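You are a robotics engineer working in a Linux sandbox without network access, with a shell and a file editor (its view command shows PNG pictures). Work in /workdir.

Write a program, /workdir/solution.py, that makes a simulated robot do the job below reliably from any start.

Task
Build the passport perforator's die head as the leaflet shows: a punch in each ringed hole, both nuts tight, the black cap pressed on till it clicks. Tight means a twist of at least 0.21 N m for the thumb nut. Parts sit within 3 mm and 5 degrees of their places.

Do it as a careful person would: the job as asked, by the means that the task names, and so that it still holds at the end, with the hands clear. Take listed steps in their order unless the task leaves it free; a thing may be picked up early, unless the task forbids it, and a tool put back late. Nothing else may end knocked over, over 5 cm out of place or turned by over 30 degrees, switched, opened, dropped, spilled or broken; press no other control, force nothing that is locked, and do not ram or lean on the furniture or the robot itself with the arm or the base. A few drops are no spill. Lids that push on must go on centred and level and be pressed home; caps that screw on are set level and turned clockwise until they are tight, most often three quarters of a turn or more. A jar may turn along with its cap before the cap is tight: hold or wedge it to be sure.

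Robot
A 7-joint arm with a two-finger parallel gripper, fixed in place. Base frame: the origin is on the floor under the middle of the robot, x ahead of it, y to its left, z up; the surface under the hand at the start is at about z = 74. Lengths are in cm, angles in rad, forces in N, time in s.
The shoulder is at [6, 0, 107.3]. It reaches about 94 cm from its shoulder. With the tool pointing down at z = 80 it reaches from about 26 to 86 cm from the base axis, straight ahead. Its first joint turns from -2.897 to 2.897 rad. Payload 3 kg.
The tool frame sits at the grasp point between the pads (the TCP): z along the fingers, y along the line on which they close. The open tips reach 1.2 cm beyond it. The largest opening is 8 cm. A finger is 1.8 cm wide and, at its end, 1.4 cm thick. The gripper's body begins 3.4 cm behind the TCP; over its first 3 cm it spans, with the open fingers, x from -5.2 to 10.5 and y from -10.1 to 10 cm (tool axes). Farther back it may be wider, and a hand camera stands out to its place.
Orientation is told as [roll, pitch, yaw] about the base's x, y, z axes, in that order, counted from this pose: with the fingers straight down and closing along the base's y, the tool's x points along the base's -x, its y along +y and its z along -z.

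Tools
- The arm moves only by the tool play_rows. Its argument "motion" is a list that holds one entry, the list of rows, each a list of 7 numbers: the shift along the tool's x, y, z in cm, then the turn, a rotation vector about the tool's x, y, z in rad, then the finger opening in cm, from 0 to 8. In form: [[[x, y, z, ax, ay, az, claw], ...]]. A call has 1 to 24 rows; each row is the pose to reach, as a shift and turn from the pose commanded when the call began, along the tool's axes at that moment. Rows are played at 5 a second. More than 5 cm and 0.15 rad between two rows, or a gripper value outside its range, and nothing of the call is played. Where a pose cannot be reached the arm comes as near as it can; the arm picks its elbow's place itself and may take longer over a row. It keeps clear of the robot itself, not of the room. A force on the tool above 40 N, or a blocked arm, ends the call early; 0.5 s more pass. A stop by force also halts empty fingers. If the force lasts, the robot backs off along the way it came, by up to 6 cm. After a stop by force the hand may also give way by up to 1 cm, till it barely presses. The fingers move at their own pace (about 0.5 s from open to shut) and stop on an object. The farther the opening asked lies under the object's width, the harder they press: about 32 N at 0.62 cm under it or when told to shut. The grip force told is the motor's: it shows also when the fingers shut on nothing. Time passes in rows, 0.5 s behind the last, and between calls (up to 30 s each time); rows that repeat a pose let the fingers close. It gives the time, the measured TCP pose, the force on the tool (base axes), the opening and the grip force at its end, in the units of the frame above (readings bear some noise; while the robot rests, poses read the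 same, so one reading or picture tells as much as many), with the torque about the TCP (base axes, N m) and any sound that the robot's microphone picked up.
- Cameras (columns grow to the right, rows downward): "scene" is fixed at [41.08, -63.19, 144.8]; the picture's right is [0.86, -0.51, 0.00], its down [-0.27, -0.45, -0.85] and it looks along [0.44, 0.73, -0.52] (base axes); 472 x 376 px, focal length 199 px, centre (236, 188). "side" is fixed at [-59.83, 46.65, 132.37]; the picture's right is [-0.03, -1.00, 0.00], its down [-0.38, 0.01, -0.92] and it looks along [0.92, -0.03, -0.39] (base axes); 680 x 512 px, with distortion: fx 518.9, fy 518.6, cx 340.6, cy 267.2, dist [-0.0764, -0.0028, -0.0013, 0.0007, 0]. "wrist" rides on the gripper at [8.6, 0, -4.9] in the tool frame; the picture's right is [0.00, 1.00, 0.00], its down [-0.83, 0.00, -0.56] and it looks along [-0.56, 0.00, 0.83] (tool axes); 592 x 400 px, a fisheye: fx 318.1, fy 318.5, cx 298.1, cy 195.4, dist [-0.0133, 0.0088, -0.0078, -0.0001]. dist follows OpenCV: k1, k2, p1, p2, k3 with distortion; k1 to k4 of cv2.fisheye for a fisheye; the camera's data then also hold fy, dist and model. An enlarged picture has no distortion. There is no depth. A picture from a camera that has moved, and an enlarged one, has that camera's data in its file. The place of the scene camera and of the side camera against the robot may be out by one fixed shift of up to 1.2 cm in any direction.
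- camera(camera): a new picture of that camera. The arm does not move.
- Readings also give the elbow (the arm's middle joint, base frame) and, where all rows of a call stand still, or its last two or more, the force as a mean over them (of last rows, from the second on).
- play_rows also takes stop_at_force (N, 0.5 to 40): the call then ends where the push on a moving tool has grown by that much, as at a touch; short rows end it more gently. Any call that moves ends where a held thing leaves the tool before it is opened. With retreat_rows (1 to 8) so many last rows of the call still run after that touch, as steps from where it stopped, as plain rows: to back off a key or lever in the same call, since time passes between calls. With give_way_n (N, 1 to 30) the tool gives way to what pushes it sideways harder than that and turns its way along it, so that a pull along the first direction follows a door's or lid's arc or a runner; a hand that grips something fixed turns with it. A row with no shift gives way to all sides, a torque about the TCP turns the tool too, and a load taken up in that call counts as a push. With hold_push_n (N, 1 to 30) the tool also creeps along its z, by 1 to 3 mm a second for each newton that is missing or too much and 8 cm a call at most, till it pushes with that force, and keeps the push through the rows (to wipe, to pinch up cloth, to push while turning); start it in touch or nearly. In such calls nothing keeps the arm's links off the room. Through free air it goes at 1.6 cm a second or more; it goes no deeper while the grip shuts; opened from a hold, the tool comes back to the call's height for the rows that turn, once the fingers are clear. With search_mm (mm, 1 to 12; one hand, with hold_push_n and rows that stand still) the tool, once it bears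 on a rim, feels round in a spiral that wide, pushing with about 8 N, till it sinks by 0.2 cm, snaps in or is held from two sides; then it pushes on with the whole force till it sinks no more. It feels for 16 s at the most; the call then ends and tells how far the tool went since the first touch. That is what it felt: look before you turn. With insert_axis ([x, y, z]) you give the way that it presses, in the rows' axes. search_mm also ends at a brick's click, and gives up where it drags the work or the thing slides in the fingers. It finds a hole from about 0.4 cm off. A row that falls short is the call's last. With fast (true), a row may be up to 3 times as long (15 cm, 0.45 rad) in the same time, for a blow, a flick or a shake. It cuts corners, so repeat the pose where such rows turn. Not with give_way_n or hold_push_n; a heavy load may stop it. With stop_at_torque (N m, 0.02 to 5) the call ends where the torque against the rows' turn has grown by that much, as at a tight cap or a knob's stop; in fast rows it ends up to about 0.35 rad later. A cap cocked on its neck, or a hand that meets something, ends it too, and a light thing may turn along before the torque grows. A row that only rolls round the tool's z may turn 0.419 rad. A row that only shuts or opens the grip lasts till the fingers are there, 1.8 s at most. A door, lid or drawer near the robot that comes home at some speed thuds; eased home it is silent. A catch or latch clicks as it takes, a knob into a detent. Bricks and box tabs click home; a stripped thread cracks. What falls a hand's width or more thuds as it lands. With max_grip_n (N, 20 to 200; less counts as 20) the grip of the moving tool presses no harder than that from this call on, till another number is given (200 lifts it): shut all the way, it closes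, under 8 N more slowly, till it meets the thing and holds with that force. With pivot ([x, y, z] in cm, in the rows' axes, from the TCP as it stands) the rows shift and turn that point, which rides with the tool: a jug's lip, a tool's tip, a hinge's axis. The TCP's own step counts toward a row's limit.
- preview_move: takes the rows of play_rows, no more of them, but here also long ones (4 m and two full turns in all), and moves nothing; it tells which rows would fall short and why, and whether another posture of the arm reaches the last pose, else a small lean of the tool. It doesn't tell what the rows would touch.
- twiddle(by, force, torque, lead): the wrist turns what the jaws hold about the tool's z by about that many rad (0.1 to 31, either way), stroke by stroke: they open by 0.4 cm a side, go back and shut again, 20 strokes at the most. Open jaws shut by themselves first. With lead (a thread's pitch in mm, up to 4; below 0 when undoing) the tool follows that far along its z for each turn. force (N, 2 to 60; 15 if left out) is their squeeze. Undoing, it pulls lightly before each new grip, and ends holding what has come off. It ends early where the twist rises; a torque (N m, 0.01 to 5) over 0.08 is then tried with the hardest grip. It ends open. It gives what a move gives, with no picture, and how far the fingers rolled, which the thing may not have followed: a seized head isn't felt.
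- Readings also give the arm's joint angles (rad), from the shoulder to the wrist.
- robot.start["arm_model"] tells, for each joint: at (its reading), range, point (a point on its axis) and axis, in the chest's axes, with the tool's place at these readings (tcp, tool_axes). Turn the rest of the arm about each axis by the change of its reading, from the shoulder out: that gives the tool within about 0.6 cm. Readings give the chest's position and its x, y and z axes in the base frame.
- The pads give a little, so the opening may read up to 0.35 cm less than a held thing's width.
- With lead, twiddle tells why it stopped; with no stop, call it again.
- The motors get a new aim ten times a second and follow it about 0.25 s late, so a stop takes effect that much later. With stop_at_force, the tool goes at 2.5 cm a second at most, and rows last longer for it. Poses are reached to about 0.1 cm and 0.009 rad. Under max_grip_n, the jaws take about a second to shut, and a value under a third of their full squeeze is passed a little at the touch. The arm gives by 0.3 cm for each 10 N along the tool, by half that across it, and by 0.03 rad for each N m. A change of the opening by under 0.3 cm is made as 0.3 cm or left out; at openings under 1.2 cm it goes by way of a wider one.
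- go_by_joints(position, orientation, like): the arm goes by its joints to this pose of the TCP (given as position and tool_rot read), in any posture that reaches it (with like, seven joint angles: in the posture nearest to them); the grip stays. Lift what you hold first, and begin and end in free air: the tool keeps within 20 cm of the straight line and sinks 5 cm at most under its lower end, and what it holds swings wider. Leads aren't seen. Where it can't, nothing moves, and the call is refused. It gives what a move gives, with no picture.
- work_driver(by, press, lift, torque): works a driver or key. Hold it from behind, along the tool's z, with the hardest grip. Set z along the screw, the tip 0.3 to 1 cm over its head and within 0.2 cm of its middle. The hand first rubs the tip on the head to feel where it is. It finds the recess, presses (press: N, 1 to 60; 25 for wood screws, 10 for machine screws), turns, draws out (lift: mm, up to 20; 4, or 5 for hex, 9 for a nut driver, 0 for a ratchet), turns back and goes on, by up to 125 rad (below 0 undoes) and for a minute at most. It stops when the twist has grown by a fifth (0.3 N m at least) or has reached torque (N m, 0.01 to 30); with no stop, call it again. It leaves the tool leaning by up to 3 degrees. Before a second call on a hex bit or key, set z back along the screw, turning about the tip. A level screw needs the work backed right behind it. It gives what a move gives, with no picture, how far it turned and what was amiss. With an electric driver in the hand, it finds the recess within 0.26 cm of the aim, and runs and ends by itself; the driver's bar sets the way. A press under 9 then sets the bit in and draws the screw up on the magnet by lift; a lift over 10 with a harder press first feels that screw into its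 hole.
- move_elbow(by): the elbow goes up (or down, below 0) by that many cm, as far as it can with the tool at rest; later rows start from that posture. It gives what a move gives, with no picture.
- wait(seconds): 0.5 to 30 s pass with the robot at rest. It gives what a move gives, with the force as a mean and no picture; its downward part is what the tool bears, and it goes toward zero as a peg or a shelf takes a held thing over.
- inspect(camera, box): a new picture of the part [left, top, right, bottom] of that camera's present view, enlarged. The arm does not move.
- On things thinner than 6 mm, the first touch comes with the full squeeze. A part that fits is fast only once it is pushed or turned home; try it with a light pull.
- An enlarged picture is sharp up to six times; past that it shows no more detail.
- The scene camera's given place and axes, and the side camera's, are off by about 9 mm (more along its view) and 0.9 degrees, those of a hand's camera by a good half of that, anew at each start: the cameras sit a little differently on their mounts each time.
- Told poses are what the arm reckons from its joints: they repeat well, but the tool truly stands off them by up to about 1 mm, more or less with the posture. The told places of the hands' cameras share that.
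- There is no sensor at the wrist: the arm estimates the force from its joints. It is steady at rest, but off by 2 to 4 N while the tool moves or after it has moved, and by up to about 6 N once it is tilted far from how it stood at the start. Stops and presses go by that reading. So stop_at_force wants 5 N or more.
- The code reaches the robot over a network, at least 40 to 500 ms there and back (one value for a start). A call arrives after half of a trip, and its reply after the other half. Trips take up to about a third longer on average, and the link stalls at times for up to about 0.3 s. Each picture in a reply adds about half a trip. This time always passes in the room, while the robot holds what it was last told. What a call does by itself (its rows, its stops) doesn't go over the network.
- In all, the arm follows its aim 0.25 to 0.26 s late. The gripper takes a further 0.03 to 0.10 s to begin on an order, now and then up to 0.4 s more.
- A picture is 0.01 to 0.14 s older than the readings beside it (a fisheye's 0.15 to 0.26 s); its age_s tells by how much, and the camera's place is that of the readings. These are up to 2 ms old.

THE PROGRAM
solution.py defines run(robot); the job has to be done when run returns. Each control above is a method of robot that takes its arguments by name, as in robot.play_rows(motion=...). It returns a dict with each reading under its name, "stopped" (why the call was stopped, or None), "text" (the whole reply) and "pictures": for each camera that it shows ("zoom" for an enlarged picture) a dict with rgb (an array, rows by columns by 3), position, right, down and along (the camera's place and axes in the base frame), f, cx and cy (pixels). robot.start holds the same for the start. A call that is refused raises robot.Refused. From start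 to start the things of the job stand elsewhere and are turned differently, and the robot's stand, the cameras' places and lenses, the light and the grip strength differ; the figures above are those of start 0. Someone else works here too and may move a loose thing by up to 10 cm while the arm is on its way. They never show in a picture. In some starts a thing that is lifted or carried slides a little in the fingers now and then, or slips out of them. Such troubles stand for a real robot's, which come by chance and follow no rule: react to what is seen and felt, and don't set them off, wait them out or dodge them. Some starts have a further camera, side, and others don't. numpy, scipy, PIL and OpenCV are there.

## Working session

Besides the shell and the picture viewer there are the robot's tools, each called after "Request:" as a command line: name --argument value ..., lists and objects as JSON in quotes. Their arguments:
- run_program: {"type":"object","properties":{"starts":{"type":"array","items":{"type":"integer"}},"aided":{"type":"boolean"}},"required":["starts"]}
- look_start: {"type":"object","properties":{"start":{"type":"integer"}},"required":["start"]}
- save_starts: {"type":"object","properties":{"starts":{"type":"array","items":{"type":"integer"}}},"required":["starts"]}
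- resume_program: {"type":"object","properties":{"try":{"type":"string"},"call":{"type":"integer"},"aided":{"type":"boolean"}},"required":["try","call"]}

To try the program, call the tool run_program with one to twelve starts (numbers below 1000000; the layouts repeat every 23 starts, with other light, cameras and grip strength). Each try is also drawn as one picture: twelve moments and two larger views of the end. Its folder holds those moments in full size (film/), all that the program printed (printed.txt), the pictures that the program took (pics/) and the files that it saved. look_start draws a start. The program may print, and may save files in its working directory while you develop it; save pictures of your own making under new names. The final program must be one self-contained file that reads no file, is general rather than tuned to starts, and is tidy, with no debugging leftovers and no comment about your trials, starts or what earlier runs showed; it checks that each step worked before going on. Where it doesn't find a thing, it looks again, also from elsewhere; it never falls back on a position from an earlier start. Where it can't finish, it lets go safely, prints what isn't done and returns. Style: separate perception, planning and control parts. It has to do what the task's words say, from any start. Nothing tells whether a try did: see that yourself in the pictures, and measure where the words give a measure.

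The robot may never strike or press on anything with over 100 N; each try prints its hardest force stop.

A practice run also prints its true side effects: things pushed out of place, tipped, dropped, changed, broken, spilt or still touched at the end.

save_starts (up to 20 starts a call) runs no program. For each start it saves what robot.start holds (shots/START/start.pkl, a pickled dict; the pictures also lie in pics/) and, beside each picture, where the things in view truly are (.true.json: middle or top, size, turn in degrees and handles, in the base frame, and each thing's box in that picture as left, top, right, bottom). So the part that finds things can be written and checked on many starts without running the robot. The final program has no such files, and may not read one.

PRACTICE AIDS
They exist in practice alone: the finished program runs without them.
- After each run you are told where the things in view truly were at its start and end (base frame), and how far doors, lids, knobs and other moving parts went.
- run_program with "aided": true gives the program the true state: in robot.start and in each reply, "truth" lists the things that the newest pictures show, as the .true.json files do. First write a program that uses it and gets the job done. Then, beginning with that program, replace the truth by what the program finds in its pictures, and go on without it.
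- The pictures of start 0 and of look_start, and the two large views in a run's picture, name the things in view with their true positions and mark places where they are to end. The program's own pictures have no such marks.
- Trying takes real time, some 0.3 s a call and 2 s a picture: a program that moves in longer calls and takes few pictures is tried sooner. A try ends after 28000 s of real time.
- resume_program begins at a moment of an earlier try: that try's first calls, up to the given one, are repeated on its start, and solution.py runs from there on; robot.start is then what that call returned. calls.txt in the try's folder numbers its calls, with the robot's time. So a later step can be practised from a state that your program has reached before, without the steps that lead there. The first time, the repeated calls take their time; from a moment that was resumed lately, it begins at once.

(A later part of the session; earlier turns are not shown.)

```bash
cd /workdir && ls -la . src dev tmp | head -120 && wc -l src/* && cat dev/cfg.json && cat dev/build.sh
```

```text
.:
total 148
drwxr-xr-x  9 agent agent   4096 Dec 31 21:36 .
drwxr-xr-x 22 root  root    4096 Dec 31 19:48 ..
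drwxr-xr-x  3 agent agent   4096 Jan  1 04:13 dev
drwxr-xr-x  2 agent agent   4096 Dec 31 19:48 pics
drwxr-xr-x 66 agent agent   4096 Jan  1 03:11 runs
drwxr-xr-x 32 agent agent   4096 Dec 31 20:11 shots
-rw-r--r--  1 agent agent 104520 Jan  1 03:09 solution.py
drwxr-xr-x  2 agent agent   4096 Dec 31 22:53 src
drwxr-xr-x  3 agent agent   4096 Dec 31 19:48 start0
drwxr-xr-x  5 agent agent   4096 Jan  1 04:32 tmp

dev:
total 88
drwxr-xr-x 3 agent agent 4096 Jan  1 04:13 .
drwxr-xr-x 9 agent agent 4096 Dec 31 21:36 ..
drwxr-xr-x 2 agent agent 4096 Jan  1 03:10 __pycache__
-rwxr-xr-x 1 agent agent  391 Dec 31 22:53 build.sh
-rw-r--r-- 1 agent agent  628 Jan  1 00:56 calls.py
-rw-r--r-- 1 agent agent  127 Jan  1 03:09 cfg.json
-rw-r--r-- 1 agent agent 1691 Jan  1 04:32 corpus.py
-rw-r--r-- 1 agent agent  788 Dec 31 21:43 data.py
-rw-r--r-- 1 agent agent  451 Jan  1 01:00 ed.py
-rw-r--r-- 1 agent agent 2348 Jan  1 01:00 lib.py
-rw-r--r-- 1 agent agent 4959 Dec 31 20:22 m0.py
-rw-r--r-- 1 agent agent 1068 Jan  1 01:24 pic.py
-rw-r--r-- 1 agent agent 1311 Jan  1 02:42 rec.py
-rw-r--r-- 1 agent agent  823 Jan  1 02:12 slips.py
-rwxr-xr-x 1 agent agent  451 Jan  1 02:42 sum.sh
-rwxr-xr-x 1 agent agent  274 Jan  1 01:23 tr.sh
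-rw-r--r-- 1 agent agent 8189 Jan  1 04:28 wrap.py
-rw-r--r-- 1 agent agent 1922 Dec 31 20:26 x1.py
-rw-r--r-- 1 agent agent 4709 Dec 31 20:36 xlib.py

src:
total 132
drwxr-xr-x 2 agent agent  4096 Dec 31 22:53 .
drwxr-xr-x 9 agent agent  4096 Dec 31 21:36 ..
-rw-r--r-- 1 agent agent   257 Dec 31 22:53 00_head.py
-rw-r--r-- 1 agent agent  3278 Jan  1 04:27 10_geometry.py
-rw-r--r-- 1 agent agent 13530 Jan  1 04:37 20_parts.py
-rw-r--r-- 1 agent agent  7713 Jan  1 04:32 30_views.py
-rw-r--r-- 1 agent agent 10196 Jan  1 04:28 35_fit.py
-rw-r--r-- 1 agent agent  5838 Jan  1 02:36 40_detect.py
-rw-r--r-- 1 agent agent 15063 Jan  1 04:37 45_scene.py
-rw-r--r-- 1 agent agent  4134 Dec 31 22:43 50_kinematics.py
-rw-r--r-- 1 agent agent 14903 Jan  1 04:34 55_plan.py
-rw-r--r-- 1 agent agent  5606 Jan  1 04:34 60_arm.py
-rw-r--r-- 1 agent agent 22279 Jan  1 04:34 70_job.py

tmp:
total 23888
drwxr-xr-x 5 agent agent    4096 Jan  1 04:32 .
drwxr-xr-x 9 agent agent    4096 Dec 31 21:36 ..
-rw-r--r-- 1 agent agent     278 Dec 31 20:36 F.pkl
-rw-r--r-- 1 agent agent     998 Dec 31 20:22 P.pkl
drwxr-xr-x 2 agent agent    4096 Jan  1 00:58 __pycache__
-rw-r--r-- 1 agent agent  344576 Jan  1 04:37 a.png
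-rw-r--r-- 1 agent agent  807446 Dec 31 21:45 b.png
-rw-r--r-- 1 agent agent    1406 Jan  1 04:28 c1.py
-rw-r--r-- 1 agent agent     478 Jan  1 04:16 c2.py
-rw-r--r-- 1 agent agent    1828 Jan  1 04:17 c3.py
-rw-r--r-- 1 agent agent    1460 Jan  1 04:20 c4.py
-rw-r--r-- 1 agent agent     453 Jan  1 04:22 c5.py
-rw-r--r-- 1 agent agent    1033 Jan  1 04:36 c6.py
-rw-r--r-- 1 agent agent     618 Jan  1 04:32 c7.py
-rw-r--r-- 1 agent agent   21170 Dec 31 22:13 cal0.pkl
-rw-r--r-- 1 agent agent   21794 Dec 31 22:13 cal1.pkl
-rw-r--r-- 1 agent agent   20306 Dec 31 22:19 cal10.pkl
-rw-r--r-- 1 agent agent   16178 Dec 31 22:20 cal11.pkl
-rw-r--r-- 1 agent agent   17234 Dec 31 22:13 cal12.pkl
-rw-r--r-- 1 agent agent   17642 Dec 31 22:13 cal13.pkl
-rw-r--r-- 1 agent agent   16058 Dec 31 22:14 cal14.pkl
-rw-r--r-- 1 agent agent   15050 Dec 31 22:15 cal15.pkl
-rw-r--r-- 1 agent agent   14882 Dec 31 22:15 cal16.pkl
-rw-r--r-- 1 agent agent   16826 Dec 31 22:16 cal17.pkl
-rw-r--r-- 1 agent agent   17786 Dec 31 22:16 cal18.pkl
-rw-r--r-- 1 agent agent   13946 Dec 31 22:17 cal19.pkl
-rw-r--r-- 1 agent agent   19058 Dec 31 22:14 cal2.pkl
-rw-r--r-- 1 agent agent   16706 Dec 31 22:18 cal20.pkl
-rw-r--r-- 1 agent agent   17714 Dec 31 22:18 cal21.pkl
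-rw-r--r-- 1 agent agent   17738 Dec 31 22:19 cal22.pkl
-rw-r--r-- 1 agent agent   15266 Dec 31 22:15 cal3.pkl
-rw-r--r-- 1 agent agent   14186 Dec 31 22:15 cal4.pkl
-rw-r--r-- 1 agent agent   19802 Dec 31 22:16 cal5.pkl
-rw-r--r-- 1 agent agent   16202 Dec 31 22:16 cal6.pkl
-rw-r--r-- 1 agent agent   15386 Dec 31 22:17 cal7.pkl
-rw-r--r-- 1 agent agent   17738 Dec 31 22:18 cal8.pkl
-rw-r--r-- 1 agent agent   16274 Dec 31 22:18 cal9.pkl
-rw-r--r-- 1 agent agent  868643 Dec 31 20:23 cap.png
-rw-r--r-- 1 agent agent    2095 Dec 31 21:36 collect.py
-rw-r--r-- 1 agent agent 7824593 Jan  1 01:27 f1.pkl
-rw-r--r-- 1 agent agent 8535910 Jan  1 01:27 f2.pkl
-rw-r--r-- 1 agent agent     875 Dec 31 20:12 lay.py
-rw-r--r-- 1 agent agent     733 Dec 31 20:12 mont.py
-rw-r--r-- 1 agent agent  857857 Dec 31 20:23 nut.png
-rw-r--r-- 1 agent agent    1701 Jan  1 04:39 o1
-rw-r--r-- 1 agent agent    1365 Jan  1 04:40 o2
-rw-r--r-- 1 agent agent    2034 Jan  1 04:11 p1.py
-rw-r--r-- 1 agent agent    3243 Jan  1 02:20 p2.py
-rw-r--r-- 1 agent agent     931 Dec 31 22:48 p3.py
-rw-r--r-- 1 agent agent    1026 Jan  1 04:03 p4.py
-rw-r--r-- 1 agent agent  844134 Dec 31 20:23 punch.png
-rw-r--r-- 1 agent agent   40031 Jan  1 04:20 punchset.pkl
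-rw-r--r-- 1 agent agent     222 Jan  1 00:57 q.py
-rw-r--r-- 1 agent agent    3681 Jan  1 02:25 scene0.pkl
-rw-r--r-- 1 agent agent    3681 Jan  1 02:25 scene1.pkl
-rw-r--r-- 1 agent agent    3681 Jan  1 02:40 scene10.pkl
-rw-r--r-- 1 agent agent    3681 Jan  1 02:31 scene11.pkl
-rw-r--r-- 1 agent agent    3681 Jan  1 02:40 scene12.pkl
-rw-r--r-- 1 agent agent    3681 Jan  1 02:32 scene13.pkl
-rw-r--r-- 1 agent agent    3681 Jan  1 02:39 scene14.pkl
-rw-r--r-- 1 agent agent    3681 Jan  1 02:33 scene15.pkl
-rw-r--r-- 1 agent agent    3681 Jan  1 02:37 scene16.pkl
-rw-r--r-- 1 agent agent    3681 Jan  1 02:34 scene17.pkl
-rw-r--r-- 1 agent agent    3681 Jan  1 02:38 scene18.pkl
-rw-r--r-- 1 agent agent    3681 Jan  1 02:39 scene19.pkl
-rw-r--r-- 1 agent agent    3681 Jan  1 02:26 scene2.pkl
     6 src/00_head.py
   110 src/10_geometry.py
   284 src/20_parts.py
   151 src/30_views.py
   184 src/35_fit.py
    98 src/40_detect.py
   270 src/45_scene.py
    86 src/50_kinematics.py
   268 src/55_plan.py
   124 src/60_arm.py
   446 src/70_job.py
  2027 total
{"drop":{"punch":0.5,"spring":0.5,"thumb nut":0.0,"cap":0,"die plate":0.15,"punch holder":0.15,"backing plate":0.3},"stop":14}
#!/bin/bash
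# build.sh [dev]  -> solution.py
cd /workdir
python - "$@" <<'PY'
import glob,sys
parts=[open(f).read().strip('\n') for f in sorted(glob.glob('src/[0-9]*.py'))]
text=parts[0]+'\n'+'\n\n\n'.join(parts[1:])+'\n'
if 'dev' in sys.argv: text+=open('dev/wrap.py').read()
compile(text,'solution.py','exec'); open('solution.py','w').write(text); print(len(text.splitlines()),'lines')
PY
```

```bash
cd /workdir && cat src/00_head.py src/10_geometry.py src/20_parts.py
```

```text
"""Builds the passport perforator's die head.

Perception fits models of the parts to the wrist camera's pictures, planning finds grasps and
paths that keep clear of the other things, and control carries the leaflet's steps out and
checks each of them.
"""
import copy
import itertools
from dataclasses import dataclass
from functools import partial

import cv2
import numpy as np
from scipy.linalg import block_diag
from scipy.ndimage import gaussian_filter1d, maximum_filter
from scipy.optimize import least_squares
from scipy.spatial import ConvexHull, cKDTree
from scipy.spatial.transform import Rotation

# =====================================================================================
# Geometry (cm, rad)
# =====================================================================================

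UP = np.array([0.0, 0.0, 1.0])
FINGERS_DOWN = np.diag([-1.0, 1.0, -1.0])


def turn(vector):
    """The rotation matrix of a rotation vector."""
    return cv2.Rodrigues(np.asarray(vector, float))[0]


def turn_vector(matrix):
    return Rotation.from_matrix(matrix).as_rotvec()


def unit(vectors):
    return vectors / (np.linalg.norm(vectors, axis=-1, keepdims=True) + 1e-12)


def wrap(angle, middle=0.0, period=2 * np.pi):
    return (angle - middle + period / 2) % period - period / 2 + middle


class Pose:
    """A rigid transform; calling it maps points."""

    def __init__(self, p=(0, 0, 0), R=None):
        self.p = np.array(p, float)
        self.R = np.eye(3) if R is None else np.array(R, float)

    @classmethod
    def of(cls, vector):
        """From a shift and a rotation vector."""
        return cls(vector[:3], turn(vector[3:6]))

    @classmethod
    def level(cls, x, y, z, yaw=0.0):
        return cls((x, y, z), turn(yaw * UP))

    def __matmul__(self, other):
        return Pose(self(other.p), self.R @ other.R)

    def __call__(self, points):
        return np.asarray(points) @ self.R.T + self.p

    def inverse(self):
        return Pose(-self.R.T @ self.p, self.R.T)

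    def squared(self):
        """With the rounding errors taken out of its axes."""
        return Pose(self.p, Rotation.from_matrix(self.R).as_matrix())

    def shifted(self, shift):
        return Pose(self.p + shift, self.R)

    def raised(self, height):
        return self.shifted(height * UP)

    def nudged(self, vector):
        """Shifted and turned about its own origin, along the parent frame's axes."""
        return Pose(self.p + vector[:3], turn(vector[3:6]) @ self.R)

    def toward(self, other, share):
        step = np.r_[other.p - self.p, turn_vector(other.R @ self.R.T)]
        return self.nudged(step * share)

    def distance(self, other):
        return np.linalg.norm(self.p - other.p)

    def angle(self, other):
        return np.arccos(np.clip((np.trace(self.R.T @ other.R) - 1) / 2, -1, 1))

    @property
    def yaw(self):
        return np.arctan2(self.R[1, 0], self.R[0, 0])

    @property
    def tilt(self):
        return np.arccos(np.clip(self.R[2, 2], -1, 1))


def hand_axes(yaw, pitch=0.0, roll=0.0):
    """Tool axes; at yaw 0 the camera is on the -x side, and a pitch above 0 lifts it."""
    return turn(yaw * UP) @ turn((roll, pitch, 0)) @ FINGERS_DOWN


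def hand_yaw(axes):
    return np.arctan2(-axes[1, 0] - axes[0, 1], axes[1, 1] - axes[0, 0])


def hand_angles(axes):
    """Yaw, pitch and roll of tool axes: the inverse of hand_axes."""
    yaw = hand_yaw(axes)
    roll, pitch, _ = turn_vector(turn(-yaw * UP) @ axes @ FINGERS_DOWN)
    return yaw, pitch, roll
# =====================================================================================
# The parts and the hand: solids for planning, edges for seeing
# =====================================================================================

TABLE = 74.0


def crossing(points, rays, axis, low, high):
    """Where rays enter and leave the layer between two values of one coordinate."""
    slope = np.where(abs(rays[:, axis]) < 1e-9, 1e-9, rays[:, axis])
    a, b = (low - points[:, axis]) / slope, (high - points[:, axis]) / slope
    return np.minimum(a, b), np.maximum(a, b)


class Box:
    """A solid with faces along the axes."""

    def __init__(self, xs, ys, zs):
        self.low, self.high = np.sort([xs, ys, zs], axis=1).T.astype(float)

    def grown(self, margin):
        return Box(*np.c_[self.low - margin, self.high + margin])

    def corners(self):
        return np.array(list(itertools.product(*zip(self.low, self.high))))

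    def surface(self, spacing):
        ticks = [np.linspace(a, b, int((b - a) / spacing) + 2) for a, b in zip(self.low, self.high)]
        grid = np.stack(np.meshgrid(*ticks), -1).reshape(-1, 3)
        return grid[((grid == self.low) | (grid == self.high)).any(1)]

    def distance(self, points):
        return np.linalg.norm(np.maximum(np.maximum(self.low - points, points - self.high), 0), axis=-1)

    def blocks(self, points, rays, margin):
        layers = np.array([crossing(points, rays, k, self.low[k] - margin, self.high[k] + margin) for k in range(3)])
        return np.maximum(layers[:, 0].max(0), 0) < np.minimum(layers[:, 1].min(0), 1)

    def silhouette(self, eye):
        return []


class Cylinder:
    """An upright solid cylinder."""

    def __init__(self, radius, bottom, top, x=0.0, y=0.0):
        self.radius, self.bottom, self.top, self.centre = radius, bottom, top, np.array([x, y])

    def grown(self, margin):
        return Cylinder(self.radius + margin, self.bottom - margin, self.top + margin, *self.centre)

    def surface(self, spacing):
        rings = [(self.radius, z) for z in np.linspace(self.bottom, self.top, int((self.top - self.bottom) / spacing) + 2)]
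        rings += [(r, z) for r in np.arange(0, self.radius, spacing) for z in (self.bottom, self.top)]
        return np.vstack([circle(r, z, *self.centre, count=int(9 * r / spacing) + 2)[0] for r, z in rings])

    def distance(self, points):
        outward = np.linalg.norm(points[..., :2] - self.centre, axis=-1) - self.radius
        upward = np.maximum(self.bottom - points[..., 2], points[..., 2] - self.top)
        return np.hypot(np.maximum(outward, 0), np.maximum(upward, 0))

    def blocks(self, points, rays, margin):
        enter, leave = crossing(points, rays, 2, self.bottom - margin, self.top + margin)
        off, flat = points[:, :2] - self.centre, rays[:, :2]
        a, b = (flat * flat).sum(1) + 1e-12, (off * flat).sum(1)
        root = np.sqrt(np.maximum(b * b - a * ((off * off).sum(1) - (self.radius + margin) ** 2), 0))
        return np.maximum(np.maximum(enter, (-b - root) / a), 0) < np.minimum(np.minimum(leave, (root - b) / a), 1)

    def silhouette(self, eye):
        off = eye[:2] - self.centre
        side = np.arccos(min(1, self.radius / (np.linalg.norm(off) + 1e-9)))
        lines = []
        for angle in np.arctan2(off[1], off[0]) + np.array([-side, side]):
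            x, y = self.centre + self.radius * np.array([np.cos(angle), np.sin(angle)])
            lines.append(line((x, y, self.bottom), (x, y, self.top), 0.16))
        return lines


def circle(radius, z, x=0.0, y=0.0, count=None):
    """Points on a level circle, and its direction at each."""
    angles = np.linspace(0, 2 * np.pi, count or int(8 + 24 * radius), endpoint=False)
    cos, sin = np.cos(angles), np.sin(angles)
    return np.c_[x + radius * cos, y + radius * sin, z + 0 * cos], np.c_[-sin, cos, 0 * cos]


def line(start, end, spacing=0.4):
    """Points on a line, and its direction at each."""
    start, span = np.array(start, float), np.subtract(end, start)
    count = int(np.linalg.norm(span) / spacing) + 1
    return start + span * (np.arange(count)[:, None] + 0.5) / count, np.tile(unit(span), (count, 1))


def rectangle(half_x, half_y, z, x=0.0, y=0.0):
    corners = [(x + i * half_x, y + j * half_y, z) for i, j in ((1, 1), (-1, 1), (-1, -1), (1, -1))]
    return [line(corners[k - 1], corners[k]) for k in range(4)]


def joined(curves):
    return np.vstack([points for points, _ in curves]), np.vstack([ways for _, ways in curves])


class Shape:
    """A kind of thing, with its origin in the middle of its underside.

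    `top` are the edges that show from above, `edges` the further ones; `paint` tells how well
    colours suit it, as a number from 0 to 1.
    """

    def __init__(self, name, solids, top=(), edges=(), paint=None, spacing=0.4, count=1):
        self.name, self.solids, self.paint, self.count = name, solids, paint, count
        self.top, self.edges = list(top), list(top) + list(edges)
        self.cloud = np.vstack([solid.surface(spacing) for solid in solids])
        self.core = np.vstack([solid.grown(-0.14).surface(spacing) for solid in solids])
        self.bounds = Box(*np.c_[self.cloud.min(0), self.cloud.max(0)])
        self.height = self.bounds.high[2]
        self.radius = np.linalg.norm(self.cloud[:, :2], axis=1).max()
        self.round = all(isinstance(solid, Cylinder) for solid in solids)

    def blocks(self, points, eye, margin):
        return np.any([solid.blocks(points, eye - points, margin) for solid in self.solids], axis=0)

    def outline(self, eye):
        """The edge points that show from an eye, and the edges' directions."""
        points, ways = joined(self.edges + [curve for solid in self.solids for curve in solid.silhouette(eye)])
        seen = ~self.blocks(points, eye, -0.012)
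        return points[seen], ways[seen]


@dataclass(eq=False)
class Thing:
    shape: Shape
    pose: Pose

    @property
    def middle(self):
        return self.pose(UP * self.shape.height / 2)

    def cloud(self):
        return self.pose(self.shape.cloud)

    def hides(self, points, eye, margin=-0.012):
        back = self.pose.inverse()
        return self.shape.blocks(back(points), back(eye), margin)


class Group:
    """Things that move as one, seen as one shape with the origin of the first."""

    name, paint, round = "stack", None, False

    def __init__(self, things):
        self.members = [Thing(thing.shape, things[0].pose.inverse() @ thing.pose) for thing in things]
        self.radius, self.height = things[0].shape.radius, things[0].shape.height

    def outline(self, eye):
        curves = [(member.pose, member.shape.outline(member.pose.inverse()(eye))) for member in self.members]
        points, ways = joined([(pose(points), ways @ pose.R.T) for pose, (points, ways) in curves])
        seen = ~np.any([member.hides(points, eye) for member in self.members], axis=0)
        return points[seen], ways[seen]


def ramp(value, low, high):
    return np.clip((value - low) / (high - low), 0, 1)


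def painted(*colour, hue=0.3, gloss=0.0):
    """Tells how well colours match this one, give or take some hue; a glossy one varies more in brightness."""
    def match(rgb):
        ratios = np.log((rgb + 8.0) / (np.array(colour, np.float32) + 8.0))
        return ramp(np.ptp(ratios, axis=-1), 2 * hue, hue) * ramp(abs(ratios.mean(-1)) - gloss, 0.8, 0.45)
    return match


TABLE_COLOUR = (200, 175, 135)
TABLE_PAINT = painted(*TABLE_COLOUR, hue=0.08, gloss=0.4)
POSTS = (-7.0, 7.0)
POST_TOP = 9.0
PLATE_LENGTH, PLATE_WIDTH = 16.6, 5.6
HOLES = [(2.1 * i, 1.8 * j) for i in range(-2, 3) for j in (-1, 0, 1)]
RINGED_HOLES = [(2.1 * i, 1.8 * j) for i in range(-2, 3) for j in (-1, 0, 1) if (i + j) % 2]


def plate(name, thickness, paint, top=(), edges=(), solids=()):
    half_x, half_y = PLATE_LENGTH / 2, PLATE_WIDTH / 2
    top = [*rectangle(half_x, half_y, thickness), *(circle(0.445, thickness, x) for x in POSTS), *top]
    body = Box((-half_x, half_x), (-half_y, half_y), (0, thickness))
    return Shape(name, [body, *solids], top, [*rectangle(half_x, half_y, 0), *edges], paint)


SHOE = Shape("die shoe",
             [Box((-8.97, 8.97), (-3.97, 3.97), (0, 1.8)), *(Cylinder(0.39, 1.8, 8.85, x) for x in POSTS)],
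             rectangle(8.97, 3.97, 1.8),
             [*rectangle(8.97, 3.97, 0), *(circle(r, z, x) for x in POSTS for r, z in ((0.39, 1.8), (0.39, 8.85), (0.3, POST_TOP)))],
             painted(119, 113, 105))
DIE_PLATE = plate("die plate", 0.6, painted(46, 53, 70, gloss=0.25), *([circle(0.325, z, *hole) for hole in HOLES] for z in (0.6, 0)))
HOLDER = plate("punch holder", 1.0, painted(212, 156, 60),
               [circle(0.754 if hole in RINGED_HOLES else 0.325, 1.0, *hole) for hole in HOLES],
               [circle(r, 1.0, *hole) for hole in RINGED_HOLES for r in (0.325, 0.462)])
BACKING_PLATE = plate("backing plate", 0.6, painted(82, 152, 83), edges=[circle(0.8, 0.6), circle(0.8, 1.55), circle(0.65, 1.7)],
                      solids=[Cylinder(0.8, 0.6, 1.55)])
SPRING = Shape("spring", [Cylinder(1.0, 0, 2.5)], [circle(1.0, 2.5), circle(0.45, 2.5)], [circle(1.0, 0), circle(0.45, 0)],
               painted(186, 72, 58), count=2)
PUNCH = Shape("punch", [Cylinder(0.3, 0, 2.8), Cylinder(0.64, 2.8, 3.8)], [circle(0.62, 3.8)], [circle(0.64, 2.8)],
              painted(165, 156, 144, hue=0.115, gloss=0.1), count=8)
NUT = Shape("thumb nut", [Cylinder(0.8, 0, 0.5), Cylinder(1.39, 0.5, 1.5)], [circle(1.39, 1.5), circle(0.425, 1.5)],
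            [circle(1.39, 0.5), circle(0.8, 0), circle(0.425, 0)], painted(150, 108, 36, gloss=0.45), count=2)
CAP = Shape("cap", [Cylinder(1.4, 0, 1.6), Cylinder(0.6, 1.6, 1.9)], [circle(1.4, 1.6)], [circle(1.4, 0)], painted(73, 66, 60))

BLOCK = Shape("punch block", [Box((-7.2, 7.2), (-3.6, 3.6), (0, 2.4))],
              [*rectangle(7.2, 3.6, 2.4), *(circle(0.33, 2.4, x, y) for x in (-5.4, -1.8, 1.8, 5.4) for y in (-2, 2))],
              rectangle(7.2, 3.6, 0), painted(74, 68, 64), 0.6)
REST = Shape("plate rest",
             [*(Box((x - 0.6, x + 0.6), (-12.5, 12.5), (0, 1.4)) for x in (-6.2, 6.2)),
              *(Box((-5.6, 5.6), (y - 0.8, y + 0.8), (0, 0.6)) for y in (-10.5, 10.5))],
             [*rectangle(0.6, 12.5, 1.4, -6.2), *rectangle(0.6, 12.5, 1.4, 6.2),
              *rectangle(5.6, 0.8, 0.6, 0, -10.5), *rectangle(5.6, 0.8, 0.6, 0, 10.5)])
LEAFLET_LEAN = np.radians(30)
LEAFLET = Shape("leaflet", [Box((-21, 21), (0, 0.4), (0.5, 30.5))], [],
                [line((-21, 0, 0.5), (21, 0, 0.5), 1), *(line((x, 0, 0.5), (x, 0, 24), 0.5) for x in (-21, 21))], spacing=1.2)

PLATES = (DIE_PLATE, HOLDER, BACKING_PLATE)
REVERSIBLE = (SPRING, DIE_PLATE)


def alike(pose, shape, turns=36):
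    """The poses in which a part looks the same as in this one."""
    sides = [pose] + [pose @ Pose(shape.height * UP, turn((np.pi, 0, 0)))] * (shape in REVERSIBLE)
    yaws = np.linspace(0, 2 * np.pi, turns if shape.round else 2, endpoint=False)
    return [side @ Pose.level(0, 0, 0, yaw) for side in sides for yaw in yaws]


@dataclass(eq=False)
class Seat:
    """Where a part goes on its base, how far over that it begins to engage and from how high it may drop home."""
    shape: Shape
    base: Shape
    place: tuple
    entry: float
    drop: float

    def pose(self, base):
        return base.pose @ Pose(self.place)

    def holds(self, thing, base):
        """Whether a part of the right shape sits here."""
        return thing.shape is self.shape and any(
            np.linalg.norm((thing.pose.p - pose.p) * [1, 1, 0.6]) < 0.3 and thing.pose.angle(pose) < 0.15
            for pose in alike(self.pose(base), self.shape))


ASSEMBLY = [[Seat(DIE_PLATE, SHOE, (0, 0, 1.8), 7.2, 1.5)],
            [Seat(SPRING, SHOE, (x, 0, 2.4), 6.6, 2.4) for x in POSTS],
            [Seat(HOLDER, SHOE, (0, 0, 4.9), 4.1, 0.6)],
            [Seat(PUNCH, HOLDER, (x, y, -1.8), 2.8, 1.5) for x, y in RINGED_HOLES],
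            [Seat(BACKING_PLATE, SHOE, (0, 0, 6.9), 2.1, 0.15)],
            [Seat(NUT, SHOE, (x, 0, 8.25), 0.75, 0.0) for x in POSTS],
            [Seat(CAP, BACKING_PLATE, (0, 0, 0.7), 1.0, 0.0)]]
NICHES = [seat for group in ASSEMBLY for seat in group]
NICHES += [Seat(PUNCH, HOLDER, (*hole, -1.8), 2.8, 1.5) for hole in HOLES if hole not in RINGED_HOLES]

CAMERA_PLACE = np.array([8.6, 0, -4.9])
CAMERA_AHEAD = np.array([-0.5625, 0, 0.8268])
CAMERA_SLANT = 0.597


def finger_boxes(gap):
    """The fingers in the tool's frame at an opening; the tips come first."""
    steps = [(0.9, 0.0, 1.45, -0.6, 1.2), (1.0, 0.3, 2.0, -1.4, -0.6), (1.1, 0.3, 2.8, -3.4, -1.4)]
    return [Box((-half, half), (side * (gap / 2 + inner), side * (gap / 2 + outer)), (top, bottom))
            for half, inner, outer, top, bottom in steps for side in (-1, 1)]


def finger_fronts(gap):
    """The edges that the finger tips turn to the camera, in the tool's frame."""
    ends = [((0.1, 0.93), (0.85, 0.93)), ((0.92, -0.4), (0.92, 0.85)), ((1.415, -0.4), (1.415, 0.7))]
    edges = [line(*((0.958, side * (gap / 2 + y), z) for y, z in pair), 0.12) for pair in ends for side in (-1, 1)]
    return Shape("fingers", finger_boxes(gap)[:2], edges)


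HAND_BOXES = [Box((-2.2, 2.2), (-10.2, 10.2), (-5.2, -3.4)), Box((-3.3, 3.3), (-10.4, 10.4), (-10.6, -5.2)),
              Box((-5.3, -3.0), (-3.5, 3.5), (-10.6, -5.6)), Box((7.2, 11.4), (-2.2, 2.2), (-9.2, -4.4)),
              Box((3.0, 10.0), (-2.0, 2.0), (-12.0, -7.0)), Box((-5.5, 5.5), (-5.5, 5.5), (-27.0, -10.6))]
```

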